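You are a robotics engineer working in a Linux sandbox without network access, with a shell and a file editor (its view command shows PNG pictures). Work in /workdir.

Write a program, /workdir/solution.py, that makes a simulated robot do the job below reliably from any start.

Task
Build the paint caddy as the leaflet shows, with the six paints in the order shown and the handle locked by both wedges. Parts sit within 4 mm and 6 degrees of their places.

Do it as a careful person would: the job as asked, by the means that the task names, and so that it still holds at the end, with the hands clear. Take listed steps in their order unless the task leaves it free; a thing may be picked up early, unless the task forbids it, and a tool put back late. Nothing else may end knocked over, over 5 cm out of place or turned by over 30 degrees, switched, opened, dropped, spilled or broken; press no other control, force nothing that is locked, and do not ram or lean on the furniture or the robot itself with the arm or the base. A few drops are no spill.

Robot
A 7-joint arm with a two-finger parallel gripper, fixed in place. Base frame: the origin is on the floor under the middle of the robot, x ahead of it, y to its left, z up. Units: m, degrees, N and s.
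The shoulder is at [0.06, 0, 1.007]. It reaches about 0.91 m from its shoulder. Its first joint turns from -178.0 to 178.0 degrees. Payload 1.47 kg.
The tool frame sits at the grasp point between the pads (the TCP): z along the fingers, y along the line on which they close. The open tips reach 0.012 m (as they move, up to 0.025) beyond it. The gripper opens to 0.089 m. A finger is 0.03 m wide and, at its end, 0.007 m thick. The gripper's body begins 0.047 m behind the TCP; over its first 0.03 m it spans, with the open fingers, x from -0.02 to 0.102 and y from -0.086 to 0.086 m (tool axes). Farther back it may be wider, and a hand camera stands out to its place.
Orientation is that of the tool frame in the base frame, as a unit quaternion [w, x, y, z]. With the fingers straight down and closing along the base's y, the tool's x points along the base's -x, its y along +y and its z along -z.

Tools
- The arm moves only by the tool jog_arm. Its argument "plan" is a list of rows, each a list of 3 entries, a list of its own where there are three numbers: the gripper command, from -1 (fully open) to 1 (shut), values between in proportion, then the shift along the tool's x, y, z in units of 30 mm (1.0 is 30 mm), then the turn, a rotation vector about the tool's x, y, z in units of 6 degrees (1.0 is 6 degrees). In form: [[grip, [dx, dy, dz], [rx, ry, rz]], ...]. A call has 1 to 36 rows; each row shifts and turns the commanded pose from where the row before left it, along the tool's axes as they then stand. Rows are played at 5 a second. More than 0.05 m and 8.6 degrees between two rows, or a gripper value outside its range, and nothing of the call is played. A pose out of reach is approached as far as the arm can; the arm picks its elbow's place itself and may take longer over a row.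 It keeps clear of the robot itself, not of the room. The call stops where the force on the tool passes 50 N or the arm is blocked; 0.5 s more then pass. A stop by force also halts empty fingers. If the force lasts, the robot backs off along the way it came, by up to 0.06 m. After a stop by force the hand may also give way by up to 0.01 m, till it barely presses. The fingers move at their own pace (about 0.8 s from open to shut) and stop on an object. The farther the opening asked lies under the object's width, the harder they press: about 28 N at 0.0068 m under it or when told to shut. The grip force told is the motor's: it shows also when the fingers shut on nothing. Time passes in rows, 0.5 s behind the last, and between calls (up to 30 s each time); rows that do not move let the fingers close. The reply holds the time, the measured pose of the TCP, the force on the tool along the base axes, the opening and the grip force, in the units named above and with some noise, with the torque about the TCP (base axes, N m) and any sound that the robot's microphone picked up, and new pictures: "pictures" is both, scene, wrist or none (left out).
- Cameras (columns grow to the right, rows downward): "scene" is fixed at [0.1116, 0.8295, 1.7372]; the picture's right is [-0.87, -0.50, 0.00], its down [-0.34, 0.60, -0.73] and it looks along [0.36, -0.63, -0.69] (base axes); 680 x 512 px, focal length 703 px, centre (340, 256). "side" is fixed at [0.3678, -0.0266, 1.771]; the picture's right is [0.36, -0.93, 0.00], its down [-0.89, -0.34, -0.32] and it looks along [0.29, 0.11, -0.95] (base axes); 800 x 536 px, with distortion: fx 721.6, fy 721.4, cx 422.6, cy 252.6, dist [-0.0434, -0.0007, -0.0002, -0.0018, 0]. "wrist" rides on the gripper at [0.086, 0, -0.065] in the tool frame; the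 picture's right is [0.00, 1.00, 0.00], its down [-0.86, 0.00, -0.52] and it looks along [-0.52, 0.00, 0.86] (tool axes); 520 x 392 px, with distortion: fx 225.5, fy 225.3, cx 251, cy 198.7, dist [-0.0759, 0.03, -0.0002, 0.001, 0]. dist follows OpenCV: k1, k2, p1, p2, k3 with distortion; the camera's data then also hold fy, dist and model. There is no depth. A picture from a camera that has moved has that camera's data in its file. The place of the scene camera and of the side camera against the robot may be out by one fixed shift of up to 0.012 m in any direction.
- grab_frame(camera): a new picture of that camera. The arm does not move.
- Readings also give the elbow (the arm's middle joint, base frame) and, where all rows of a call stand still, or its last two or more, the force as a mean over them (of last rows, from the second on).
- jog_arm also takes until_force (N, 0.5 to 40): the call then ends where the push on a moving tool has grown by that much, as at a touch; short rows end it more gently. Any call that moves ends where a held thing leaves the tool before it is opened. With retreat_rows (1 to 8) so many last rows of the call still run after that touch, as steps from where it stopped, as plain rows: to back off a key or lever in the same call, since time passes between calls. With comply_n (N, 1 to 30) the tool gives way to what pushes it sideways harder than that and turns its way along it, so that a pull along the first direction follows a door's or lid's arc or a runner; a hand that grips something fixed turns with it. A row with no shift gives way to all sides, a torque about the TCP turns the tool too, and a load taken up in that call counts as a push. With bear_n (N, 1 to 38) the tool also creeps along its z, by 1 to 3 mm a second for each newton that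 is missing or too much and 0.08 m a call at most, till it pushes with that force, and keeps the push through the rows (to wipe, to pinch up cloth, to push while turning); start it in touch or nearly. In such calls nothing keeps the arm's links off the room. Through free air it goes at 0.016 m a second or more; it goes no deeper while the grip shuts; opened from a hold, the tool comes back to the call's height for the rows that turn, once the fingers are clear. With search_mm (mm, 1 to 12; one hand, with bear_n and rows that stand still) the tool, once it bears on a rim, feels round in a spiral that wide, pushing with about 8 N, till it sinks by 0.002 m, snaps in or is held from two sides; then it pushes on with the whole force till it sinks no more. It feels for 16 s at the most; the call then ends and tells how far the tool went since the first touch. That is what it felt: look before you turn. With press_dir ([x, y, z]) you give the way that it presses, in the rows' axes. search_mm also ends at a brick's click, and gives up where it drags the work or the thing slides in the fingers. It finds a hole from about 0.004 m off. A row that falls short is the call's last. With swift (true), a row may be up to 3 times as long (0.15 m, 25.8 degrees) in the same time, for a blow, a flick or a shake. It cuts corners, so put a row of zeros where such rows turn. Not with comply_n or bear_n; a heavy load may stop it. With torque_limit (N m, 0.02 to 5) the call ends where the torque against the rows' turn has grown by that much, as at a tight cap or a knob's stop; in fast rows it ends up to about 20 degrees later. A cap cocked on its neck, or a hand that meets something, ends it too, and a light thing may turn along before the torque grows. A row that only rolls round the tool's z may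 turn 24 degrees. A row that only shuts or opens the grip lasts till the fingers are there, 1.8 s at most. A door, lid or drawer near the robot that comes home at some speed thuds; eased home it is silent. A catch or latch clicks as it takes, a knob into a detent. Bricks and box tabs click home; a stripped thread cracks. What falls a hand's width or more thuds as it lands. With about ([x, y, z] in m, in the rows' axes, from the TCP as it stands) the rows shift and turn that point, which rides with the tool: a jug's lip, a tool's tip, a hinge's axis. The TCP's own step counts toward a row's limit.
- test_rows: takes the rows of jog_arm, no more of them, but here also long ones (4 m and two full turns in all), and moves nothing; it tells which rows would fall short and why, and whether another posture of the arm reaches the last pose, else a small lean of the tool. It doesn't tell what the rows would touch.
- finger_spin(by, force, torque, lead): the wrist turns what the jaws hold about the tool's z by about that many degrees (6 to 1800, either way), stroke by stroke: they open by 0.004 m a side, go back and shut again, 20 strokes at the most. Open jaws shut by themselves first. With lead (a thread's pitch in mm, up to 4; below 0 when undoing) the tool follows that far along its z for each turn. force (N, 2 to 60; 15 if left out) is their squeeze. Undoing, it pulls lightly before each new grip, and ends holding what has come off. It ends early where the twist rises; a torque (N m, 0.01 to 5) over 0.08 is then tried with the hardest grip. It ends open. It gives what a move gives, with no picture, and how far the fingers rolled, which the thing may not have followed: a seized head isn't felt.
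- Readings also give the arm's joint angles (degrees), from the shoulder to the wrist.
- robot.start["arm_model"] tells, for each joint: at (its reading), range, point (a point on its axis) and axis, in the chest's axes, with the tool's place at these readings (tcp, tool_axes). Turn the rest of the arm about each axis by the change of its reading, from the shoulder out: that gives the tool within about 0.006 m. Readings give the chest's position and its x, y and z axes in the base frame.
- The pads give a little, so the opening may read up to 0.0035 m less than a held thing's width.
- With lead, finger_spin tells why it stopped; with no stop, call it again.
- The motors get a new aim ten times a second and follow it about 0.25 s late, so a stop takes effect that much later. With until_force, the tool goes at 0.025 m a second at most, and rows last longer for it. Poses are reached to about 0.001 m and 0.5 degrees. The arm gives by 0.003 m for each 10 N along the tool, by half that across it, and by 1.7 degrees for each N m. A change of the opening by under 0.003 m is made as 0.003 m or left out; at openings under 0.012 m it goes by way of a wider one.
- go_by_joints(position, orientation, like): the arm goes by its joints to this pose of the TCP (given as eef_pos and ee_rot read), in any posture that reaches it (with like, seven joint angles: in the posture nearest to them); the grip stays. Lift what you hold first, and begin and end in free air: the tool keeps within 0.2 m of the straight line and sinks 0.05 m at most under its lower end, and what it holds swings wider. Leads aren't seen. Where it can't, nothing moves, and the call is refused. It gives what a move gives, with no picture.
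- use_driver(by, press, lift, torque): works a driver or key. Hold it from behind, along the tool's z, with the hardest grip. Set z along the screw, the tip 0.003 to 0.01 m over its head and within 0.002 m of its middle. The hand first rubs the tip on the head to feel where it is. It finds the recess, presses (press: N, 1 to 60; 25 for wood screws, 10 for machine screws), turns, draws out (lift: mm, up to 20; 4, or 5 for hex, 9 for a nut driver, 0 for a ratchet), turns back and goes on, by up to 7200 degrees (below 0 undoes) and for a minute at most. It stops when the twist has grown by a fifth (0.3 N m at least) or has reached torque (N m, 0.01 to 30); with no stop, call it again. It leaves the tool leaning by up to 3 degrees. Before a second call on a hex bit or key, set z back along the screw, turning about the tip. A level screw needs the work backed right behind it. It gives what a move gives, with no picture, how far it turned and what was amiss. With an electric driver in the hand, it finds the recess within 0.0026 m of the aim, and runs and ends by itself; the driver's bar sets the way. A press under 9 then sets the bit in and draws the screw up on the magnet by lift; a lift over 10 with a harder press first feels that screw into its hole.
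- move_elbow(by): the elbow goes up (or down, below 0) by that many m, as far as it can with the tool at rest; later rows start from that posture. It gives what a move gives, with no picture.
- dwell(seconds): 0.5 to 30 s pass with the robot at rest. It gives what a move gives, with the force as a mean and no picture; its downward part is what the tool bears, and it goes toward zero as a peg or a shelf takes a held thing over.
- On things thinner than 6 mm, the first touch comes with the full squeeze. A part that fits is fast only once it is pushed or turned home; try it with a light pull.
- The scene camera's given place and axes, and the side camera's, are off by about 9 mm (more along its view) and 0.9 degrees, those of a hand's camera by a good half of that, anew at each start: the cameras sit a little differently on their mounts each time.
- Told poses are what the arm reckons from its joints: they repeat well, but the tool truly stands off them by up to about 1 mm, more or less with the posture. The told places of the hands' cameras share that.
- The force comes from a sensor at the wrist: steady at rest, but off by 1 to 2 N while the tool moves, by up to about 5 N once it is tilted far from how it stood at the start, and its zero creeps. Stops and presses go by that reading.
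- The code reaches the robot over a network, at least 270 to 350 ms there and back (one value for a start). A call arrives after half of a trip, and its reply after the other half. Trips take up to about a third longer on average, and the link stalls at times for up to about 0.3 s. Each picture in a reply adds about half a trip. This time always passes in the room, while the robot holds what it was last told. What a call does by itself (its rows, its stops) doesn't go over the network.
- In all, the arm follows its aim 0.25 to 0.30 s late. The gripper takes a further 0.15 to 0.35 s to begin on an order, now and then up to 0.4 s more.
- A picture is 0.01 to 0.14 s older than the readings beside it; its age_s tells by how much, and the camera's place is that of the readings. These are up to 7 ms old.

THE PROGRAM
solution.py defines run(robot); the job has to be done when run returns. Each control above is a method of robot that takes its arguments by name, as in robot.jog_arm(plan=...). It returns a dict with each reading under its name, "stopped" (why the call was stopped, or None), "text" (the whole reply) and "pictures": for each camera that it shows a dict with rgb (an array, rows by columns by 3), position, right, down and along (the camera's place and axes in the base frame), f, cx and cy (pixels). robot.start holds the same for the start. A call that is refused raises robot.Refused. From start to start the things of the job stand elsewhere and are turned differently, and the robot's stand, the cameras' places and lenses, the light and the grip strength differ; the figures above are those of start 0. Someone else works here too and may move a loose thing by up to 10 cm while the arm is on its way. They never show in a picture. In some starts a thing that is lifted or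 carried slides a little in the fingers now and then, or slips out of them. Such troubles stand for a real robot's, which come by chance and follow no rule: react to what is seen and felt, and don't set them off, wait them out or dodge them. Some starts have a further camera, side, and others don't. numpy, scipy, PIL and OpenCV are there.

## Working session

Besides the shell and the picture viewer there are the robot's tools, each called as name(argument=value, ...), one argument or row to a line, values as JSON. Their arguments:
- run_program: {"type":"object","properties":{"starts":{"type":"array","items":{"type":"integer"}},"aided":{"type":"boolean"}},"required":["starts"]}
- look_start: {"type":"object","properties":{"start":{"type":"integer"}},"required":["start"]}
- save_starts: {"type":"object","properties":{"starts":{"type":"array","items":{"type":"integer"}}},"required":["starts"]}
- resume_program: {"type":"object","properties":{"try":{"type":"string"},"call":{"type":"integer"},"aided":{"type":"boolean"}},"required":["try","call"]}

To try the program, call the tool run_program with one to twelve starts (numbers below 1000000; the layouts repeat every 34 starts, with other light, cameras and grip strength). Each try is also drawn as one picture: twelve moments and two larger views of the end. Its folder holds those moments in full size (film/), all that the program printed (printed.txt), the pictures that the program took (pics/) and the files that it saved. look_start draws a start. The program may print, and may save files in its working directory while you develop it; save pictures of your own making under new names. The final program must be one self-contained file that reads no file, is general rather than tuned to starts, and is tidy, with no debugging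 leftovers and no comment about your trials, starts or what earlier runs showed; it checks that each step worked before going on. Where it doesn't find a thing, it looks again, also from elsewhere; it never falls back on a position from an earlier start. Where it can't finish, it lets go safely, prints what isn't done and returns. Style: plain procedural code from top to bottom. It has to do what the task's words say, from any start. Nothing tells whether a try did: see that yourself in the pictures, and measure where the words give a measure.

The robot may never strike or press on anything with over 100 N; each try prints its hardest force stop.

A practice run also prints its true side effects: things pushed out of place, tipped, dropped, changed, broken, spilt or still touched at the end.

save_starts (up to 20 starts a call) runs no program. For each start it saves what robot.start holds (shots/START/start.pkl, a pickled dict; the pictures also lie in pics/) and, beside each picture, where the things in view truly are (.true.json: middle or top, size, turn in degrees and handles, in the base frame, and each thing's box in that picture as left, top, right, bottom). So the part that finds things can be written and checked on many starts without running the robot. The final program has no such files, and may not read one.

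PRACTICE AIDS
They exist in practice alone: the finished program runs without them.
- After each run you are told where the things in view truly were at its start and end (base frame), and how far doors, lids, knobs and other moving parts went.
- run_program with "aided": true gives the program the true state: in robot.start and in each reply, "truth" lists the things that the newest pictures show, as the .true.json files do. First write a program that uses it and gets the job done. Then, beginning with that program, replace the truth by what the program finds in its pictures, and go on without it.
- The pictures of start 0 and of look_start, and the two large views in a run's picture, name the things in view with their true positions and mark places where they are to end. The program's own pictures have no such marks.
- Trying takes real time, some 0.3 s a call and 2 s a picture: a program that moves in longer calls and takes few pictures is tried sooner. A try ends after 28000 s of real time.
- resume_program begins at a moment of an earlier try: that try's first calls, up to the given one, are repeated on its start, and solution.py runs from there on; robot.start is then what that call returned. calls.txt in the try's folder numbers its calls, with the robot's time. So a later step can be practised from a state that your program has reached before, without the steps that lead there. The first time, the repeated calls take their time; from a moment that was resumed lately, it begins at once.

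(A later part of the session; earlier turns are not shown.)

run_program(
  starts=[16,21,25,14,20,27,3,8,12,22,28,31],
  aided=true,
)

```text
start 16: the program ran to its end; ended at 1450 s after 558 calls; force stops 0; side effects: none; picture: runs/030_start16/film.png
truly, at the start (base frame, m): caddy side middle [0.647, 0.315, 0.774], turned -90.0 degrees; caddy side middle [0.702, 0.315, 0.774], turned -90.0 degrees; caddy divider middle [0.757, 0.315, 0.774], turned -90.0 degrees; bottle deck middle [0.725, -0.195, 0.762], turned -90.0 degrees; sealed red paint middle [0.612, -0.265, 0.799], turned -82.0 degrees; sealed orange paint middle [0.542, -0.125, 0.799], turned -104.0 degrees; sealed yellow paint middle [0.612, -0.195, 0.799], turned -70.0 degrees; sealed green paint middle [0.542, -0.265, 0.799], turned -95.0 degrees; sealed blue paint middle [0.612, -0.125, 0.799], turned -78.0 degrees; sealed purple paint middle [0.542, -0.195, 0.799], turned -108.0 degrees; caddy handle middle [0.552, 0.06, 0.765], turned -90.0 degrees; handle wedge middle [0.557, 0.275, 0.778], turned -90.0 degrees; handle wedge middle [0.557, 0.35, 0.778], turned -90.0 degrees; paint caddy work board middle [0.647, 0.06, 0.757], turned -90.0 degrees; caddy base middle [0.692, 0.06, 0.836], turned -90.0 degrees
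truly, at the end (base frame, m): caddy side middle [0.645, 0.059, 0.783], turned -89.0 degrees; caddy side middle [0.739, 0.06, 0.783], turned -89.0 degrees; caddy divider middle [0.692, 0.061, 0.783], turned -89.0 degrees; bottle deck middle [0.692, 0.06, 0.812], turned -89.0 degrees; sealed red paint middle [0.669, 0.113, 0.808], turned -81.0 degrees; sealed orange paint middle [0.669, 0.058, 0.808], turned -100.0 degrees; sealed yellow paint middle [0.668, 0.006, 0.808], turned -69.0 degrees; sealed green paint middle [0.716, 0.114, 0.808], turned -97.0 degrees; sealed blue paint middle [0.716, 0.06, 0.808], turned -77.0 degrees; sealed purple paint middle [0.717, 0.006, 0.808], turned -116.0 degrees; caddy handle middle [0.692, 0.059, 0.905], turned -90.0 degrees; handle wedge middle [0.692, -0.04, 0.914], turned -89.0 degrees; handle wedge middle [0.691, 0.159, 0.914], turned -90.0 degrees; caddy base middle [0.692, 0.06, 0.836], turned -89.0 degrees; paint caddy work board middle [0.647, 0.06, 0.757], turned -90.0 degrees; paint caddy leaflet middle [0.951, 0.004, 0.873], turned -97.0 degrees
#32 front side: injected drop; #118 back side: injected drop; #208 deck: injected drop; #325 purple paint: injected drop; #455 handle: injected drop; #558 The caddy is built.
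left: []

start 21: the program ran to its end; ended at 728 s after 278 calls; force stops 0; side effects: none; picture: runs/030_start21/film.png
truly, at the start (base frame, m): caddy side middle [0.697, 0.215, 0.774], turned -90.0 degrees; caddy side middle [0.752, 0.215, 0.774], turned -90.0 degrees; caddy divider middle [0.807, 0.215, 0.774], turned -90.0 degrees; bottle deck middle [0.775, -0.295, 0.762], turned -90.0 degrees; sealed red paint middle [0.662, -0.365, 0.799], turned -82.0 degrees; sealed orange paint middle [0.592, -0.225, 0.799], turned -104.0 degrees; sealed yellow paint middle [0.662, -0.295, 0.799], turned -70.0 degrees; sealed green paint middle [0.592, -0.365, 0.799], turned -95.0 degrees; sealed blue paint middle [0.662, -0.225, 0.799], turned -78.0 degrees; sealed purple paint middle [0.592, -0.295, 0.799], turned -108.0 degrees; caddy handle middle [0.602, -0.04, 0.765], turned -90.0 degrees; handle wedge middle [0.607, 0.175, 0.778], turned -90.0 degrees; handle wedge middle [0.607, 0.25, 0.778], turned -90.0 degrees
truly, at the end (base frame, m): caddy side middle [0.695, -0.042, 0.783], turned -90.0 degrees; caddy side middle [0.789, -0.042, 0.783], turned -90.0 degrees; caddy divider middle [0.742, -0.041, 0.783], turned -90.0 degrees; bottle deck middle [0.743, -0.041, 0.812], turned -90.0 degrees; sealed red paint middle [0.661, -0.366, 0.799], turned -81.0 degrees; sealed orange paint middle [0.592, -0.225, 0.799], turned -104.0 degrees; sealed yellow paint middle [0.662, -0.294, 0.799], turned -71.0 degrees; sealed green paint middle [0.687, -0.335, 0.766], turned -98.0 degrees; sealed blue paint middle [0.662, -0.225, 0.799], turned -78.0 degrees; sealed purple paint middle [0.592, -0.295, 0.799], turned -108.0 degrees; caddy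 handle middle [0.602, -0.04, 0.765], turned -90.0 degrees; handle wedge middle [0.607, 0.175, 0.778], turned -90.0 degrees; handle wedge middle [0.607, 0.25, 0.778], turned -90.0 degrees; caddy base middle [0.742, -0.041, 0.836], turned -90.0 degrees; paint caddy work board middle [0.697, -0.04, 0.757], turned -90.0 degrees; paint caddy leaflet middle [1.042, -0.173, 0.873], turned -77.0 degrees
njected drop; #185 green paint: injected drop; #200 green paint: there is no room to take it; #213 green paint: there is no room to take it; #226 green paint: there is no room to take it; #239 green paint: there is no room to take it; #252 green paint: there is no room to take it; #265 green paint: there is no room to take it; #278 green paint: there is no room to take it; #278 Not done: green paint, blue paint, purple paint, red paint, orange paint, yellow paint, handle, left wedge, right wedge
left: ['green paint', 'blue paint', 'purple paint', 'red paint', 'orange paint', 'yellow paint', 'handle', 'left wedge', 'right wedge']

start 25: the program ran to its end; ended at 2058 s after 713 calls; force stops 0; side effects: none; picture: runs/030_start25/film.png
truly, at the start (base frame, m): caddy side middle [0.597, 0.415, 0.774], turned -90.0 degrees; caddy side middle [0.652, 0.415, 0.774], turned -90.0 degrees; caddy divider middle [0.707, 0.415, 0.774], turned -90.0 degrees; bottle deck middle [0.675, -0.095, 0.762], turned -90.0 degrees; sealed red paint middle [0.562, -0.165, 0.799], turned -82.0 degrees; sealed orange paint middle [0.492, -0.025, 0.799], turned -104.0 degrees; sealed yellow paint middle [0.562, -0.095, 0.799], turned -70.0 degrees; sealed green paint middle [0.492, -0.165, 0.799], turned -95.0 degrees; sealed blue paint middle [0.562, -0.025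, 0.799], turned -78.0 degrees; sealed purple paint middle [0.492, -0.095, 0.799], turned -108.0 degrees; caddy handle middle [0.502, 0.16, 0.765], turned -90.0 degrees; handle wedge middle [0.507, 0.375, 0.778], turned -90.0 degrees; handle wedge middle [0.507, 0.45, 0.778], turned -90.0 degrees
truly, at the end (base frame, m): caddy side middle [0.595, 0.16, 0.783], turned -90.0 degrees; caddy side middle [0.689, 0.16, 0.783], turned -90.0 degrees; caddy divider middle [0.642, 0.16, 0.783], turned 90.0 degrees; bottle deck middle [0.642, 0.16, 0.812], turned -90.0 degrees; sealed red paint middle [0.619, 0.213, 0.808], turned -82.0 degrees; sealed orange paint middle [0.513, 0.157, 0.766], turned 7.0 degrees; sealed yellow paint middle [0.56, -0.1, 0.799], turned -71.0 degrees; sealed green paint middle [0.667, 0.213, 0.808], turned -77.0 degrees; sealed blue paint middle [0.666, 0.16, 0.808], turned -81.0 degrees; sealed purple paint middle [0.666, 0.106, 0.808], turned -108.0 degrees; caddy handle middle [0.485, 0.16, 0.765], turned -84.0 degrees; handle wedge middle [0.507, 0.375, 0.778], turned -90.0 degrees; handle wedge middle [0.507, 0.45, 0.778], turned -90.0 degrees; caddy base middle [0.642, 0.16, 0.836], turned -90.0 degrees; paint caddy work board middle [0.597, 0.16, 0.757], turned -90.0 degrees
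7 deck: injected drop; #425 green paint: injected drop; #564 orange paint: injected drop; #585 orange paint: there is no room to take it; #606 orange paint: there is no room to take it; #627 orange paint: there is no room to take it; #648 orange paint: there is no room to take it; #669 orange paint: there is no room to take it; #690 orange paint: there is no room to take it; #711 orange paint: there is no room to take it; #713 Not done: orange paint, yellow paint, handle, left wedge, right wedge
left: ['orange paint', 'yellow paint', 'handle', 'left wedge', 'right wedge']

start 14: the program ran to its end; ended at 1532 s after 587 calls; force stops 0; side effects: none; picture: runs/030_start14/film.png
truly, at the start (base frame, m): caddy side middle [0.597, 0.315, 0.774], turned -90.0 degrees; caddy side middle [0.652, 0.315, 0.774], turned -90.0 degrees; caddy divider middle [0.707, 0.315, 0.774], turned -90.0 degrees; bottle deck middle [0.675, -0.195, 0.762], turned -90.0 degrees; sealed red paint middle [0.562, -0.265, 0.799], turned -82.0 degrees; sealed orange paint middle [0.492, -0.125, 0.799], turned -104.0 degrees; sealed yellow paint middle [0.562, -0.195, 0.799], turned -70.0 degrees; sealed green paint middle [0.492, -0.265, 0.799], turned -95.0 degrees; sealed blue paint middle [0.562, -0.125, 0.799], turned -78.0 degrees; sealed purple paint middle [0.492, -0.195, 0.799], turned -108.0 degrees; caddy handle middle [0.502, 0.06, 0.765], turned -90.0 degrees; handle wedge middle [0.507, 0.275, 0.778], turned -90.0 degrees; handle wedge middle [0.507, 0.35, 0.778], turned -90.0 degrees; caddy base middle [0.642, 0.06, 0.836], turned -90.0 degrees; paint caddy work board middle [0.597, 0.06, 0.757], turned -90.0 degrees
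truly, at the end (base frame, m): caddy side middle [0.595, 0.06, 0.783], turned -90.0 degrees; caddy side middle [0.689, 0.06, 0.783], turned -90.0 degrees; caddy divider middle [0.642, 0.06, 0.783], turned -90.0 degrees; bottle deck middle [0.641, 0.061, 0.812], turned -90.0 degrees; sealed red paint middle [0.618, 0.114, 0.808], turned -81.0 degrees; sealed orange paint middle [0.618, 0.06, 0.808], turned -104.0 degrees; sealed yellow paint middle [0.617, 0.006, 0.808], turned -71.0 degrees; sealed green paint middle [0.663, 0.114, 0.808], turned -59.0 degrees; sealed blue paint middle [0.665, 0.061, 0.808], turned -79.0 degrees; sealed purple paint middle [0.664, 0.006, 0.808], turned -107.0 degrees; caddy handle middle [0.641, 0.061, 0.905], turned -90.0 degrees; handle wedge middle [0.642, -0.039, 0.914], turned -90.0 degrees; handle wedge middle [0.64, 0.16, 0.914], turned -90.0 degrees; caddy base middle [0.642, 0.06, 0.836], turned -90.0 degrees; paint caddy work board middle [0.597, 0.06, 0.757], turned -90.0 degrees; paint caddy leaflet middle [0.932, -0.04, 0.873], turned -95.0 degrees
#57 front side: injected drop; #181 green paint: injected drop; #439 handle: injected drop; #485 left wedge: injected drop; #531 right wedge: it slipped out of the fingers; #587 The caddy is built.
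left: []

start 20: the program ran to its end; ended at 1092 s after 383 calls; force stops 0; side effects: none; picture: runs/030_start20/film.png
truly, at the start (base frame, m): caddy side middle [0.647, 0.265, 0.774], turned -90.0 degrees; caddy side middle [0.702, 0.265, 0.774], turned -90.0 degrees; caddy divider middle [0.757, 0.265, 0.774], turned -90.0 degrees; bottle deck middle [0.725, -0.245, 0.762], turned -90.0 degrees; sealed red paint middle [0.612, -0.315, 0.799], turned -82.0 degrees; sealed orange paint middle [0.542, -0.175, 0.799], turned -104.0 degrees; sealed yellow paint middle [0.612, -0.245, 0.799], turned -70.0 degrees; sealed green paint middle [0.542, -0.315, 0.799], turned -95.0 degrees; sealed blue paint middle [0.612, -0.175, 0.799], turned -78.0 degrees; sealed purple paint middle [0.542, -0.245, 0.799], turned -108.0 degrees; caddy handle middle [0.552, 0.01, 0.765], turned -90.0 degrees; handle wedge middle [0.557, 0.225, 0.778], turned -90.0 degrees; handle wedge middle [0.557, 0.3, 0.778], turned -90.0 degrees; paint caddy work board middle [0.647, 0.01, 0.757], turned -90.0 degrees; caddy base middle [0.692, 0.01, 0.836], turned -90.0 degrees
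truly, at the end (base frame, m): caddy side middle [0.552, -0.17, 0.807], turned -90.0 degrees; caddy side middle [0.643, -0.17, 0.784], turned -90.0 degrees; caddy divider middle [0.597, -0.17, 0.795], turned -90.0 degrees; bottle deck middle [0.694, 0.005, 0.784], turned -89.0 degrees; sealed red paint middle [0.612, -0.367, 0.799], turned -83.0 degrees; sealed orange paint middle [0.543, -0.296, 0.799], turned -102.0 degrees; sealed yellow paint middle [0.613, -0.333, 0.799], turned -66.0 degrees; sealed green paint middle [0.542, -0.364, 0.799], turned -102.0 degrees; sealed blue paint middle [0.614, -0.299, 0.799], turned -83.0 degrees; sealed purple paint middle [0.543, -0.33, 0.799], turned -103.0 degrees; caddy handle middle [0.555, 0.013, 0.765], turned -96.0 degrees; handle wedge middle [0.557, 0.225, 0.778], turned -90.0 degrees; handle wedge middle [0.557, 0.3, 0.778], turned -90.0 degrees; paint caddy work board middle [0.647, 0.01, 0.757], turned -90.0 degrees; caddy base middle [0.61, -0.17, 0.847], turned -90.0 degrees; paint caddy leaflet middle [0.997, -0.09, 0.873], turned -97.0 degrees
#56 back side: injected drop; #197 deck: injected drop; #225 deck: it met something on its way; #254 deck: the hand does not get round it; #275 deck: the hand does not get round it; #344 deck: there is no room to take it; #357 deck: there is no room to take it; #370 deck: there is no room to take it; #383 deck: there is no room to take it; #383 Not done: deck, green paint, blue paint, purple paint, red paint, orange paint, yellow paint, handle, left wedge, right wedge
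left: ['deck', 'green paint', 'blue paint', 'purple paint', 'red paint', 'orange paint', 'yellow paint', 'handle', 'left wedge', 'right wedge']

start 27: the program ran to its end; ended at 1681 s after 621 calls; force stops 0; side effects: none; picture: runs/030_start27/film.png
truly, at the start (base frame, m): caddy side middle [0.697, 0.265, 0.774], turned -90.0 degrees; caddy side middle [0.752, 0.265, 0.774], turned -90.0 degrees; caddy divider middle [0.807, 0.265, 0.774], turned -90.0 degrees; bottle deck middle [0.775, -0.245, 0.762], turned -90.0 degrees; sealed red paint middle [0.662, -0.315, 0.799], turned -82.0 degrees; sealed orange paint middle [0.592, -0.175, 0.799], turned -104.0 degrees; sealed yellow paint middle [0.662, -0.245, 0.799], turned -70.0 degrees; sealed green paint middle [0.592, -0.315, 0.799], turned -95.0 degrees; sealed blue paint middle [0.662, -0.175, 0.799], turned -78.0 degrees; sealed purple paint middle [0.592, -0.245, 0.799], turned -108.0 degrees; caddy handle middle [0.602, 0.01, 0.765], turned -90.0 degrees; handle wedge middle [0.607, 0.225, 0.778], turned -90.0 degrees; handle wedge middle [0.607, 0.3, 0.778], turned -90.0 degrees
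truly, at the end (base frame, m): caddy side middle [0.693, 0.01, 0.783], turned -90.0 degrees; caddy side middle [0.787, 0.011, 0.783], turned -90.0 degrees; caddy divider middle [0.74, 0.011, 0.783], turned -90.0 degrees; bottle deck middle [0.74, 0.01, 0.812], turned -90.0 degrees; sealed red paint middle [0.717, 0.064, 0.808], turned -82.0 degrees; sealed orange paint middle [0.716, 0.011, 0.808], turned -104.0 degrees; sealed yellow paint middle [0.716, -0.044, 0.808], turned -70.0 degrees; sealed green paint middle [0.763, 0.064, 0.808], turned -90.0 degrees; sealed blue paint middle [0.763, 0.01, 0.808], turned -80.0 degrees; sealed purple paint middle [0.763, -0.044, 0.808], turned -108.0 degrees; caddy handle middle [0.74, 0.011, 0.905], turned -90.0 degrees; handle wedge middle [0.739, -0.088, 0.914], turned -90.0 degrees; handle wedge middle [0.74, 0.111, 0.914], turned -90.0 degrees; caddy base middle [0.74, 0.011, 0.836], turned -90.0 degrees; paint caddy work board middle [0.696, 0.01, 0.757], turned -90.0 degrees; paint caddy leaflet middle [1.046, 0.015, 0.873], turned -93.0 degrees
#136 deck: injected drop; #157 deck: the hand does not get round it; #178 deck: the hand does not get round it; #199 deck: the hand does not get round it; #278 green paint: it slipped out of the fingers; #456 handle: injected drop; #541 right wedge: injected drop; #621 The caddy is built.
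left: []

start 3: the program ran to its end; ended at 2737 s after 996 calls; force stops 0; side effects: none; picture: runs/030_start3/film.png
truly, at the start (base frame, m): caddy side middle [0.597, 0.315, 0.774], turned -90.0 degrees; caddy side middle [0.652, 0.315, 0.774], turned -90.0 degrees; caddy divider middle [0.707, 0.315, 0.774], turned -90.0 degrees; bottle deck middle [0.675, -0.195, 0.762], turned -90.0 degrees; sealed red paint middle [0.562, -0.265, 0.799], turned -82.0 degrees; sealed orange paint middle [0.492, -0.125, 0.799], turned -104.0 degrees; sealed yellow paint middle [0.562, -0.195, 0.799], turned -70.0 degrees; sealed green paint middle [0.492, -0.265, 0.799], turned -95.0 degrees; sealed blue paint middle [0.562, -0.125, 0.799], turned -78.0 degrees; sealed purple paint middle [0.492, -0.195, 0.799], turned -108.0 degrees; caddy handle middle [0.502, 0.06, 0.765], turned -90.0 degrees; handle wedge middle [0.507, 0.275, 0.778], turned -90.0 degrees; handle wedge middle [0.507, 0.35, 0.778], turned -90.0 degrees; caddy base middle [0.642, 0.06, 0.836], turned -90.0 degrees; paint caddy work board middle [0.597, 0.06, 0.757], turned -90.0 degrees
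truly, at the end (base frame, m): caddy side middle [0.535, 0.055, 0.79], turned -89.0 degrees; caddy side middle [0.629, 0.055, 0.79], turned -89.0 degrees; caddy divider middle [0.582, 0.054, 0.79], turned -89.0 degrees; bottle deck middle [0.583, 0.055, 0.819], turned -89.0 degrees; sealed red paint middle [0.56, 0.109, 0.815], turned -80.0 degrees; sealed orange paint middle [0.56, 0.055, 0.815], turned -103.0 degrees; sealed yellow paint middle [0.561, 0.001, 0.815], turned -69.0 degrees; sealed green paint middle [0.607, 0.11, 0.815], turned -102.0 degrees; sealed blue paint middle [0.607, 0.055, 0.815], turned -78.0 degrees; sealed purple paint middle [0.608, 0.002, 0.815], turned -108.0 degrees; caddy handle middle [0.583, 0.054, 0.912], turned -89.0 degrees; handle wedge middle [0.644, -0.091, 0.752], turned 27.0 degrees; handle wedge middle [0.582, 0.154, 0.921], turned -89.0 degrees; caddy base middle [0.582, 0.055, 0.843], turned -89.0 degrees
#111 deck: injected drop; #180 green paint: injected drop; #422 right wedge: injected drop; #469 right wedge: the handle has slid in its windows; #496 handle: it jams in the windows; #532 handle: it met something on its way; #621 handle: there is no room to take it; #702 handle: there is no room to take it; #777 handle: it is not to be seen; #850 handle: it is not to be seen; #923 handle: it is not to be seen; #996 handle: it is not to be seen; #996 Not done: handle, right wedge
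left: ['handle', 'right wedge']

start 8: the program ran to its end; ended at 1520 s after 558 calls; force stops 0; side effects: none; picture: runs/030_start8/film.png
truly, at the start (base frame, m): caddy side middle [0.597, 0.415, 0.774], turned -90.0 degrees; caddy side middle [0.652, 0.415, 0.774], turned -90.0 degrees; caddy divider middle [0.707, 0.415, 0.774], turned -90.0 degrees; bottle deck middle [0.675, -0.095, 0.762], turned -90.0 degrees; sealed red paint middle [0.562, -0.165, 0.799], turned -82.0 degrees; sealed orange paint middle [0.492, -0.025, 0.799], turned -104.0 degrees; sealed yellow paint middle [0.562, -0.095, 0.799], turned -70.0 degrees; sealed green paint middle [0.492, -0.165, 0.799], turned -95.0 degrees; sealed blue paint middle [0.562, -0.025, 0.799], turned -78.0 degrees; sealed purple paint middle [0.492, -0.095, 0.799], turned -108.0 degrees; caddy handle middle [0.502, 0.16, 0.765], turned -90.0 degrees; handle wedge middle [0.507, 0.375, 0.778], turned -90.0 degrees; handle wedge middle [0.507, 0.45, 0.778], turned -90.0 degrees; caddy base middle [0.642, 0.16, 0.836], turned -90.0 degrees; paint caddy work board middle [0.597, 0.16, 0.757], turned -90.0 degrees
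truly, at the end (base frame, m): caddy side middle [0.594, 0.16, 0.783], turned -90.0 degrees; caddy side middle [0.688, 0.159, 0.783], turned -90.0 degrees; caddy divider middle [0.641, 0.16, 0.783], turned -90.0 degrees; bottle deck middle [0.641, 0.16, 0.812], turned -91.0 degrees; sealed red paint middle [0.619, 0.214, 0.808], turned -82.0 degrees; sealed orange paint middle [0.618, 0.161, 0.808], turned -104.0 degrees; sealed yellow paint middle [0.616, 0.106, 0.808], turned -69.0 degrees; sealed green paint middle [0.666, 0.213, 0.808], turned -95.0 degrees; sealed blue paint middle [0.665, 0.16, 0.808], turned -84.0 degrees; sealed purple paint middle [0.663, 0.106, 0.808], turned -160.0 degrees; caddy handle middle [0.641, 0.159, 0.905], turned -90.0 degrees; handle wedge middle [0.64, 0.06, 0.914], turned -91.0 degrees; handle wedge middle [0.641, 0.259, 0.914], turned -91.0 degrees; caddy base middle [0.641, 0.16, 0.836], turned -90.0 degrees; paint caddy work board middle [0.597, 0.16, 0.757], turned -90.0 degrees; paint caddy leaflet middle [0.967, 0.215, 0.873], turned -101.0 degrees
#137 deck: injected drop; #230 blue paint: injected drop; #279 purple paint: injected drop; #403 handle: injected drop; #429 handle: it slipped out of the fingers; #558 The caddy is built.
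left: []

start 12: the program ran to its end; ended at 1370 s after 522 calls; force stops 0; side effects: none; picture: runs/030_start12/film.png
truly, at the start (base frame, m): caddy side middle [0.647, 0.315, 0.774], turned -90.0 degrees; caddy side middle [0.702, 0.315, 0.774], turned -90.0 degrees; caddy divider middle [0.757, 0.315, 0.774], turned -90.0 degrees; bottle deck middle [0.725, -0.195, 0.762], turned -90.0 degrees; sealed red paint middle [0.612, -0.265, 0.799], turned -82.0 degrees; sealed orange paint middle [0.542, -0.125, 0.799], turned -104.0 degrees; sealed yellow paint middle [0.612, -0.195, 0.799], turned -70.0 degrees; sealed green paint middle [0.542, -0.265, 0.799], turned -95.0 degrees; sealed blue paint middle [0.612, -0.125, 0.799], turned -78.0 degrees; sealed purple paint middle [0.542, -0.195, 0.799], turned -108.0 degrees; caddy handle middle [0.552, 0.06, 0.765], turned -90.0 degrees; handle wedge middle [0.557, 0.275, 0.778], turned -90.0 degrees; handle wedge middle [0.557, 0.35, 0.778], turned -90.0 degrees
truly, at the end (base frame, m): caddy side middle [0.646, 0.059, 0.783], turned -90.0 degrees; caddy side middle [0.74, 0.059, 0.783], turned -90.0 degrees; caddy divider middle [0.693, 0.059, 0.783], turned -90.0 degrees; bottle deck middle [0.693, 0.06, 0.812], turned -90.0 degrees; sealed red paint middle [0.671, 0.114, 0.808], turned -82.0 degrees; sealed orange paint middle [0.67, 0.059, 0.808], turned -104.0 degrees; sealed yellow paint middle [0.67, 0.005, 0.808], turned -70.0 degrees; sealed green paint middle [0.717, 0.115, 0.808], turned -95.0 degrees; sealed blue paint middle [0.717, 0.061, 0.808], turned -80.0 degrees; sealed purple paint middle [0.715, 0.006, 0.808], turned -115.0 degrees; caddy handle middle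 [0.693, 0.06, 0.905], turned -90.0 degrees; handle wedge middle [0.693, -0.04, 0.914], turned -90.0 degrees; handle wedge middle [0.692, 0.159, 0.914], turned -90.0 degrees; caddy base middle [0.693, 0.059, 0.836], turned -90.0 degrees; paint caddy work board middle [0.647, 0.06, 0.757], turned -90.0 degrees; paint caddy leaflet middle [0.99, 0.066, 0.873], turned -98.0 degrees
#32 front side: injected drop; #83 back side: it met something on its way; #124 divider: injected drop; #167 divider: it has moved in the fingers; #478 right wedge: injected drop; #522 The caddy is built.
left: []

start 22: the program ran to its end; ended at 1517 s after 567 calls; force stops 0; side effects: none; picture: runs/030_start22/film.png
truly, at the start (base frame, m): caddy side middle [0.597, 0.265, 0.774], turned -90.0 degrees; caddy side middle [0.652, 0.265, 0.774], turned -90.0 degrees; caddy divider middle [0.707, 0.265, 0.774], turned -90.0 degrees; bottle deck middle [0.675, -0.245, 0.762], turned -90.0 degrees; sealed red paint middle [0.562, -0.315, 0.799], turned -82.0 degrees; sealed orange paint middle [0.492, -0.175, 0.799], turned -104.0 degrees; sealed yellow paint middle [0.562, -0.245, 0.799], turned -70.0 degrees; sealed green paint middle [0.492, -0.315, 0.799], turned -95.0 degrees; sealed blue paint middle [0.562, -0.175, 0.799], turned -78.0 degrees; sealed purple paint middle [0.492, -0.245, 0.799], turned -108.0 degrees; caddy handle middle [0.502, 0.01, 0.765], turned -90.0 degrees; handle wedge middle [0.507, 0.225, 0.778], turned -90.0 degrees; handle wedge middle [0.507, 0.3, 0.778], turned -90.0 degrees; caddy base middle [0.642, 0.01, 0.836], turned -90.0 degrees; paint caddy work board middle [0.597, 0.01, 0.757], turned -90.0 degrees
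truly, at the end (base frame, m): caddy side middle [0.596, 0.01, 0.783], turned -90.0 degrees; caddy side middle [0.689, 0.01, 0.783], turned -90.0 degrees; caddy divider middle [0.643, 0.009, 0.783], turned -90.0 degrees; bottle deck middle [0.642, 0.01, 0.812], turned -90.0 degrees; sealed red paint middle [0.618, 0.063, 0.808], turned -79.0 degrees; sealed orange paint middle [0.619, 0.01, 0.808], turned -104.0 degrees; sealed yellow paint middle [0.618, -0.044, 0.808], turned -70.0 degrees; sealed green paint middle [0.664, 0.064, 0.808], turned -58.0 degrees; sealed blue paint middle [0.666, 0.01, 0.808], turned -79.0 degrees; sealed purple paint middle [0.667, -0.045, 0.808], turned -111.0 degrees; caddy handle middle [0.642, 0.01, 0.905], turned -90.0 degrees; handle wedge middle [0.642, -0.089, 0.914], turned -90.0 degrees; handle wedge middle [0.642, 0.109, 0.914], turned -90.0 degrees; caddy base middle [0.642, 0.01, 0.836], turned -90.0 degrees; paint caddy work board middle [0.597, 0.01, 0.757], turned -90.0 degrees; paint caddy leaflet middle [0.944, 0.032, 0.873], turned -70.0 degrees
#68 back side: it slipped out of the fingers; #195 green paint: injected drop; #307 red paint: injected drop; #412 handle: injected drop; #476 left wedge: injected drop; #524 right wedge: injected drop; #567 The caddy is built.
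left: []

start 28: the program ran to its end; ended at 1347 s after 502 calls; force stops 0; side effects: none; picture: runs/030_start28/film.png
truly, at the start (base frame, m): caddy side middle [0.647, 0.215, 0.774], turned -90.0 degrees; caddy side middle [0.702, 0.215, 0.774], turned -90.0 degrees; caddy divider middle [0.757, 0.215, 0.774], turned -90.0 degrees; bottle deck middle [0.725, -0.295, 0.762], turned -90.0 degrees; sealed red paint middle [0.612, -0.365, 0.799], turned -82.0 degrees; sealed orange paint middle [0.542, -0.225, 0.799], turned -104.0 degrees; sealed yellow paint middle [0.612, -0.295, 0.799], turned -70.0 degrees; sealed green paint middle [0.542, -0.365, 0.799], turned -95.0 degrees; sealed blue paint middle [0.612, -0.225, 0.799], turned -78.0 degrees; sealed purple paint middle [0.542, -0.295, 0.799], turned -108.0 degrees; caddy handle middle [0.552, -0.04, 0.765], turned -90.0 degrees; handle wedge middle [0.557, 0.175, 0.778], turned -90.0 degrees; handle wedge middle [0.557, 0.25, 0.778], turned -90.0 degrees
truly, at the end (base frame, m): caddy side middle [0.645, -0.041, 0.783], turned -89.0 degrees; caddy side middle [0.739, -0.039, 0.783], turned -89.0 degrees; caddy divider middle [0.692, -0.039, 0.783], turned -89.0 degrees; bottle deck middle [0.692, -0.04, 0.812], turned 91.0 degrees; sealed red paint middle [0.668, 0.013, 0.808], turned -81.0 degrees; sealed orange paint middle [0.669, -0.041, 0.808], turned -111.0 degrees; sealed yellow paint middle [0.668, -0.095, 0.808], turned -69.0 degrees; sealed green paint middle [0.713, 0.015, 0.808], turned -94.0 degrees; sealed blue paint middle [0.716, -0.04, 0.808], turned -77.0 degrees; sealed purple paint middle [0.717, -0.093, 0.808], turned -107.0 degrees; caddy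 handle middle [0.691, -0.04, 0.905], turned -89.0 degrees; handle wedge middle [0.692, -0.139, 0.914], turned -89.0 degrees; handle wedge middle [0.689, 0.06, 0.914], turned -90.0 degrees; caddy base middle [0.692, -0.04, 0.836], turned -89.0 degrees; paint caddy work board middle [0.647, -0.04, 0.757], turned -90.0 degrees; paint caddy leaflet middle [0.99, -0.078, 0.873], turned -100.0 degrees
#154 deck: injected drop; #322 orange paint: injected drop; #502 The caddy is built.
left: []

start 31: the program ran to its end; ended at 526 s after 186 calls; force stops 0; side effects: none; picture: runs/030_start31/film.png
truly, at the start (base frame, m): caddy side middle [0.547, 0.415, 0.774], turned -90.0 degrees; caddy side middle [0.602, 0.415, 0.774], turned -90.0 degrees; caddy divider middle [0.657, 0.415, 0.774], turned -90.0 degrees; bottle deck middle [0.625, -0.095, 0.762], turned -90.0 degrees; sealed red paint middle [0.512, -0.165, 0.799], turned -82.0 degrees; sealed orange paint middle [0.442, -0.025, 0.799], turned -104.0 degrees; sealed yellow paint middle [0.512, -0.095, 0.799], turned -70.0 degrees; sealed green paint middle [0.442, -0.165, 0.799], turned -95.0 degrees; sealed blue paint middle [0.512, -0.025, 0.799], turned -78.0 degrees; sealed purple paint middle [0.442, -0.095, 0.799], turned -108.0 degrees; caddy handle middle [0.452, 0.16, 0.765], turned -90.0 degrees; handle wedge middle [0.457, 0.375, 0.778], turned -90.0 degrees; handle wedge middle [0.457, 0.45, 0.778], turned -90.0 degrees; caddy base middle [0.592, 0.16, 0.836], turned -90.0 degrees; paint caddy work board middle [0.547, 0.16, 0.757], turned -90.0 degrees
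truly, at the end (base frame, m): caddy side middle [0.498, 0.16, 0.752], turned -90.0 degrees; caddy side middle [0.602, 0.415, 0.774], turned -90.0 degrees; caddy divider middle [0.657, 0.415, 0.774], turned -90.0 degrees; bottle deck middle [0.625, -0.095, 0.762], turned -90.0 degrees; sealed red paint middle [0.512, -0.165, 0.799], turned -82.0 degrees; sealed orange paint middle [0.442, -0.025, 0.799], turned -104.0 degrees; sealed yellow paint middle [0.512, -0.095, 0.799], turned -70.0 degrees; sealed green paint middle [0.442, -0.165, 0.799], turned -95.0 degrees; sealed blue paint middle [0.512, -0.025, 0.799], turned -78.0 degrees; sealed purple paint middle [0.442, -0.095, 0.799], turned -108.0 degrees; caddy handle middle [0.452, 0.16, 0.765], turned -90.0 degrees; handle wedge middle [0.457, 0.375, 0.778], turned -90.0 degrees; handle wedge middle [0.457, 0.45, 0.778], turned -90.0 degrees; caddy base middle [0.592, 0.16, 0.836], turned -90.0 degrees; paint caddy work board middle [0.547, 0.16, 0.757], turned -90.0 degrees; paint caddy leaflet middle [0.902, 0.227, 0.873], turned -110.0 degrees
 injected drop; #58 front side: it slipped out of the fingers; #79 front side: there is no room to take it; #100 front side: there is no room to take it; #121 front side: there is no room to take it; #142 front side: there is no room to take it; #163 front side: there is no room to take it; #184 front side: there is no room to take it; #186 Not done: front side, back side, divider, deck, green paint, blue paint, purple paint, red paint, orange paint, yellow paint, handle, left wedge, right wedge
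left: ['front side', 'back side', 'divider', 'deck', 'green paint', 'blue paint', 'purple paint', 'red paint', 'orange paint', 'yellow paint', 'handle', 'left wedge', 'right wedge']
```

```bash
cd /workdir && cat lg.sh; ./lg.sh 030_start20 190 345 | cut -c1-190 | head -120
```

```text
#!/bin/bash
# lg.sh run from to [filter]
awk -v a=$2 -v b=$3 '{n=substr($1,2)+0; if(n>=a && n<=b) print}' runs/$1/log.txt | sed -E 's/ +/ /g; s/\[ /[/g; s/ \]/]/g' | grep -v "${4:-zzzz}" | cut -c1-175
#191 t501 move ok [32.54 -227.73 24.47 0.12 0. 40.63] err [0.08 -0.55 0.54 0.11 0.04 0.17] F [0.3, -0.4, -0.2] [0.07, 0.06, 0.0]
#192 t502 fit deck [0.22 -0.15 0.16 0. 0. -0.03] sup 0.79 [32.97 -255.35 10.11 0. 0. -0.23]
#192 t502 fit deck [0.22 -0.15 0.16 0. 0. -0.03] sup 0.79 [32.97 -255.35 10.11 0. 0. -0.23]
#194 t506 shut 48.8 27.3 [0.6, 0.1, -0.2]
#194 t506 ROUTE 0s 44 [33 -256 29 0] [17 -225 29 0] [2 -198 187 0] [-1 -168 193 0] [0 -138 193 0] [0 -108 193 0] [0 -78 193 0] [0 -48 193 0] [0 -18 193 0] [0 0 193 0]
#196 t524 move ok [0.79 -35.89 192.96 0.08 0.07 0.35] err [0.62 0.42 0. 0.11 0. -0.35] F [0.3, -0.3, -0.7] [0.07, 0.04, 0.0]
#196 t524 INJECT [0.79 -35.89 192.96 0.08 0.07 0.35]
#197 t526 move ok [0.86 9.24 207.56 0.12 0. 41.35] err [0.61 0.41 0.2 0.11 0. -0.35] F [0.5, -0.2, -0.3] [0.04, 0.08, 0.0]
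#197 t526 NOTE deck: injected drop
#197 t526 --- step
#202 t534 truth bottle deck [4.82 -8.27 99.36] -94.0 26
#212 t552 fit work board [0.03 -0.05 0.03 0. -0. 0.02] sup 0.91 [-44.85 0. -0.02 0. -0. -0.15]
#212 t552 fit base [0.21 -0.17 0.04 0. 0. -0.01] sup 0.68 board 0.91
#212 t552 SPOT deck True 27s sup 0.93
#212 t552 SETTLED mid [5.5 -8.04 99.2] rot [-25.31 -6.07 -2.18] slant 26 height None
#212 t552 --- step
#212 t552 TAKE deck tool [-0. -0.59 22.04 -120.95 120.95 12.71] w 24.4 39.4 slack 0.0 att [-13.38 -6.08 -91.4]
#216 t574 fit deck [-0.09 -0.04 0.03 0.24 -0.05 -0.07] sup 0.91 [5.68 -9.34 96.53 -25.07 -6.15 -2.23]
#218 t580 move ok [3.39 -1.16 116.64 -5.4 -15.36 -90.9] err [0.64 0.15 0.12 0.03 0.09 -0.13] F [0.9, -1.3, 0.7] [0.06, 0.14, 0.0]
#219 t581 fit deck [-0.02 -0.02 0.04 0.11 0.1 -0.02] sup 0.90 [5.65 -9.35 96.57 -24.95 -6.05 -2.26]
#221 t584 shut 25.6 27.6 [-0.1, -3.3, 1.7]
#222 t586 move ok [4.59 -4.76 110.21 -24.71 -5.76 -2.12] err [-2.07 0.08 0.79 -0.29 -0.04 -0.13] F [1.1, -0.7, -3.8] [0.11, 0.15, -0.04]
#222 t586 PUT deck [32.19 -255.01 9.96 -0. 0. 179.84] att [-11.79 0.01 89.97]
#222 t586 ROUTE 1s 64 [5 -7 159 -2] [-45 -16 160 -2] [-93 -31 115 -2] [-117 -76 82 9] [-108 -115 97 44] [-66 -163 126 44] [-27 -199 145 78] [-4 -222 125 169] [32 -255 29 180]
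#223 t596 move STOP [-88.07 -24.85 121.06 -25.04 -5.96 -1.81] err [0.9 2.06 -0.36 -0.09 0.26 -0.45] F [0.7, -0.4, -2.1] [0.14, 0.24, 0.0]
#224 t598 move ok [-89.98 -26.2 133.3 -25.2 -6.15 -1.51] err [1.37 1.96 -0.1 0.2 0.14 -0.31] F [0.9, -0.4, -4.3] [0.05, 0.11, -0.02]
#225 t599 truth caddy side [-142.46 -20.73 60.34] -91.0 3
#225 t599 truth caddy side [-48.46 -23.95 56.34] -91.0 3
#225 t599 truth caddy divider [-95.46 -21.84 58.34] -91.0 3
#225 t599 HELD truth-est [-2.88 -0.33 0.94] yaw -92.0 tilt 23 est [-24.94 -6.2 -1.46]
#225 t599 truth caddy base [-93.45 -19.84 111.34] -91.0 3
#225 t599 hold [-0.43 0.09 0. 0.02 0. 0.16] sup 0.25 slid 0.4 turned 0.2 
#225 t599 NOTE deck: it met something on its way
#225 t599 --- step
#225 t599 PUT deck [32.19 -255.01 9.96 -0. 0. 179.84] att [-11.79 -0.02 90.13]
#225 t599 ROUTE 1s 49 [-89 -25 115 -2] [-114 -58 84 10] [-117 -88 85 33] [-102 -121 101 44] [-72 -157 122 44] [-36 -193 145 44] [-21 -207 140 124] [-1 -228 91 180] [32 -255 29
#226 t605 move STOP [-89.22 -26.08 127.18 -25.19 -6.03 -1.48] err [0.54 0.29 0.54 -0.06 0.19 -0.32] F [0.8, -0.7, -2.1] [0.21, 0.2, 0.0]
#227 t606 move ok [-90.4 -27.01 137.99 -25.28 -6.11 -1.57] err [0.63 1.32 1.24 0.08 0.09 0.09] F [0.6, -0.9, -3.0] [0.19, 0.11, -0.01]
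#228 t608 truth caddy side [-48.47 -26.95 57.34] -93.0 4
#228 t608 HELD truth-est [-3.02 0.06 0.76] yaw -92.0 tilt 23 est [-25.2 -6.19 -1.6]
#228 t608 hold [0.46 0.4 0. 0.02 -0. 0.18] sup 0.28 slid 0.5 turned 0.3 
#228 t608 PUT deck [32.21 -246.11 40.11 -25. 0.03 -0.16] att [-13.2 0.05 -89.7]
#228 t608 ROUTE 0s 50 [-90 -27 115 -2] [-96 -63 114 -2] [-96 -99 114 -2] [-96 -135 114 -2] [-91 -168 122 0] [-64 -198 132 0] [-28 -198 132 0] [5 -210 59 0] [29 -246 59 0] [32 
#229 t613 move STOP [-90.4 -27.48 127.65 -25.91 -6.15 -1.6] err [0.34 0.23 -0.15 0.02 0.72 -0.17] F [0.6, -1.2, -1.7] [0.26, 0.2, 0.01]
#230 t615 move ok [-90.54 -27.71 139.86 -26. -6.07 -1.67] err [0.24 0.08 -0.15 -0.09 0.09 0.07] F [0.7, -0.3, -2.6] [0.28, 0.18, -0.03]
#231 t616 truth caddy side [-142.46 -22.73 63.34] -93.0 6
#231 t616 truth caddy side [-48.48 -29.95 57.34] -94.0 6
#231 t616 truth caddy divider [-95.47 -25.84 60.34] -93.0 6
#231 t616 HELD truth-est [-3.15 -0.12 1.51] yaw -92.0 tilt 24 est [-26.12 -6.09 -1.65]
#231 t616 truth caddy base [-92.46 -22.85 113.34] -93.0 6
#231 t616 hold [0.23 -0.05 0. -0.09 0. 0.01] sup 0.30 slid 0.5 turned 0.4 
#232 t621 move STOP [-90.71 -28.14 128.07 -26.32 -5.97 -1.68] err [0.18 0.24 -0.09 -0.05 0.31 0.03] F [1.4, -1.4, -0.6] [0.12, 0.22, 0.01]
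#233 t622 --- step
#238 t632 truth caddy side [-139.45 -15.74 58.34] -93.0 11
#238 t632 truth caddy side [-47.46 -21.95 40.34] -93.0 11
#238 t632 truth caddy divider [-93.45 -18.85 49.34] -93.0 11
#238 t632 truth bottle deck [-87.47 -25.86 116.34] -83.0 31
#238 t632 truth caddy base [-83.45 -18.87 101.34] -93.0 11
#248 t652 fit work board [0.09 -0.07 0.01 0. -0. -0.01] sup 0.79 [-45.01 0.13 -0.03 -0. -0. -0.18]
#248 t652 fit base [1.11 -2.39 -0.07 -0. -0. -0.3] sup 0.15 board 0.79
#248 t652 SPOT deck True 15s sup 0.88
#248 t652 SETTLED mid [-88.76 -24.52 115.75] rot [-27.35 -39.23 -170.8] slant 31 height None
#248 t652 SPOT handle False 10s 
#248 t652 --- step
#248 t652 TAKE deck tool [0. 0. 19.35 127.28 127.28 0.] w 24.4 39.4 slack 0.0 att [-26.01 17.36 -87.45]
#252 t684 fit deck [0.13 0.03 0.03 0.02 -0.05 -0.09] sup 0.87 [-89.73 -25.83 113.26 -27.41 -39.3 -170.87]
#254 t688 move STOP [-80.57 -12.34 140.04 -33.84 -5.93 -84.78] err [0.09 -0.14 0.15 0.05 -0.11 -0.25] F [0.4, -0.4, 0.8] [0.11, 0.02, -0.04]
#254 t688 NOTE deck: the hand does not get round it
#254 t688 --- step
#269 t717 fit work board [-0.1 0.11 0.05 0. -0. 0.01] sup 0.79 [-46.32 2.47 0.12 0. -0. 0.15]
#269 t717 fit base [-0.2 -0.78 -0.23 -0. 0. -0.57] sup 0.16 board 0.79
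#269 t717 SPOT deck True 31s sup 0.87
#269 t717 SETTLED mid [-87.97 -24.65 115.53] rot [-26.31 -39.11 -170.59] slant 31 height None
#269 t717 SPOT handle False 9s 
#269 t717 --- step
#269 t717 TAKE deck tool [0. 0.59 22.04 120.95 -120.95 12.71] w 24.4 39.4 slack 0.0 att [-13.68 17.39 90.49]
#273 t746 fit deck [-0.06 -0.06 -0.06 0. 0.03 -0.02] sup 0.84 [-88.76 -25.92 112.86 -26.26 -39.13 -170.61]
#275 t751 move STOP [-81.81 -16. 133.85 2.79 24.38 89.94] err [0.4 0.25 -0.01 -0.05 0.01 0.07] F [0.0, -0.5, 1.1] [0.15, -0.02, -0.02]
#275 t751 NOTE deck: the hand does not get round it
#275 t751 --- step
#290 t779 fit work board [0.14 -0.15 0.01 -0. -0. -0.01] sup 0.80 [-45.91 2.53 0.24 -0. -0. 0.71]
#290 t779 fit base [0.3 -0.2 -0.25 -0. -0. -0.21] sup 0.16 board 0.80
#290 t779 SPOT deck True 15s sup 0.87
#290 t779 SETTLED mid [-87.6 -24.59 114.17] rot [-27.01 -38.22 -171.21] slant 31 height None
#290 t779 SPOT handle False 11s 
#290 t779 --- step
#290 t779 TAKE deck tool [23.73 27. 20.56 -0. -174. -0.] w 31.4 46.4 slack 0.0 att [-24.93 11.32 2.93]
#294 t808 fit deck [-0.1 0.01 -0.02 -0.02 -0.14 0.01] sup 0.87 [-88.36 -25.88 111.54 -27.23 -38.2 -171.21]
#296 t813 move ok [-102.25 -41.31 146.96 -24.64 11.83 3.97] err [0.01 -0.05 0.57 0.07 0.09 -0.15] F [0.6, -0.4, -0.2] [0.06, 0.09, -0.04]
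#297 t814 fit deck [0.02 0.05 0.09 0. -0.12 0.01] sup 0.88 [-88.35 -25.89 111.64 -27.4 -38.21 -171.19]
#299 t818 shut 31.6 27.5 [1.2, -0.8, 0.3]
#300 t820 move ok [-86.69 -22.06 125.55 -27.51 -38.26 -171.34] err [-0.2 0.29 0.78 -0. -0.1 0.15] F [0.3, -0.7, -4.1] [0.0, 0.12, -0.05]
#300 t820 PUT deck [35.77 -251. 10.25 -0. 0. -179.07] att [-0. -5.99 -0.05]
#300 t820 ROUTE 0s 54 [-86 -21 134 -171] [-97 -56 131 -171] [-97 -92 131 -171] [-96 -128 131 -171] [-84 -164 135 -171] [-68 -197 133 -171] [-32 -199 124 -171] [4 -202 85 -171]
#302 t840 move ok [35.95 -251.55 29.12 0.13 -0.51 -179.38] err [-0. 0.31 0. -0.36 0.08 0.28] F [0.3, -0.2, -1.1] [0.02, 0.05, 0.01]
#303 t844 move STOP [36. -250.89 11.32 -0.05 -0.69 -179.39] err [0.1 -0.39 -0.02 -0.47 -0.03 0.27] F [0.5, -0.5, -0.3] [-0.02, 0.09, 0.02]
#305 t848 --- step
#305 t848 TAKE deck tool [0. 27. 15. 168.6 63.04 0.] w 49 66 slack 0.0 att [0. -0. 40.95]
#311 t858 truth caddy side [-137.47 -192.94 46.57] -92.0 5
#311 t858 truth caddy side [-43.4 -196.33 39.57] -92.0 5
#311 t858 truth caddy divider [-90.44 -194.14 42.57] -92.0 5
#311 t858 truth sealed red paint [-75.34 -375.9 50.58] -83.0 1
#311 t858 truth sealed orange paint [-145.54 -306.09 50.57] -103.0 1
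#311 t858 truth sealed yellow paint [-74.92 -341.89 50.58] -66.0 1
#311 t858 truth sealed green paint [-145.38 -374.1 50.58] -102.0 1
#311 t858 truth sealed blue paint [-74.5 -307.88 50.57] -84.0 1
#311 t858 truth sealed purple paint [-144.96 -340.09 50.58] -103.0 1
#311 t858 truth caddy handle [-142.75 -1. 39.56] -93.0 17
#311 t858 truth caddy base [-87.39 -197.08 95.57] -92.0 5
#311 t858 fit deck [2.21 0.88 -0.2 -0. 0. -0.26] sup 0.98 [37.96 -250.09 10.05 -0. 0. 0.67]
#311 t858 fit deck [0.11 0.18 -0.2 -0. 0. -0.26] sup 0.98 [37.96 -250.09 10.05 -0. 0. 0.67]
#313 t865 move ok [38.18 -223.74 24.77 0.11 0.12 41.84] err [-0.04 0.85 0.28 0.15 -0.07 -0.17] F [0.2, -0.2, -0.8] [0.03, 0.02, 0.01]
#314 t866 fit deck [0.22 0.03 0.09 0. 0. -0.01] sup 0.82 [38.18 -250.05 10.33 0. 0. 0.66]
#314 t866 fit deck [0.22 0.03 0.09 0. 0. -0.01] sup 0.82 [38.18 -250.05 10.33 0. 0. 0.66]
#316 t870 shut 48.8 27.5 [0.1, 0.2, -0.6]
#316 t870 ROUTE 0s 44 [38 -251 29 1] [10 -222 29 1] [3 -195 193 0] [3 -165 193 0] [2 -135 193 0] [2 -105 193 0] [1 -75 193 0] [1 -45 193 0] [0 -15 193 0] [0 0 193 0]
#318 t889 move ok [0.89 2.12 191.77 -0.1 -0.27 -0.04] err [2.04 -1.07 1.27 -0.26 0.14 0.04] F [0.3, 0.1, -1.2] [0.0, 0.05, 0.0]
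#319 t890 truth caddy side [-149.64 -183.14 45.57] -90.0 6
#319 t890 truth caddy side [-56.64 -182.56 44.57] -90.0 6
#319 t890 truth caddy divider [-102.65 -182.34 45.57] -90.0 6
```

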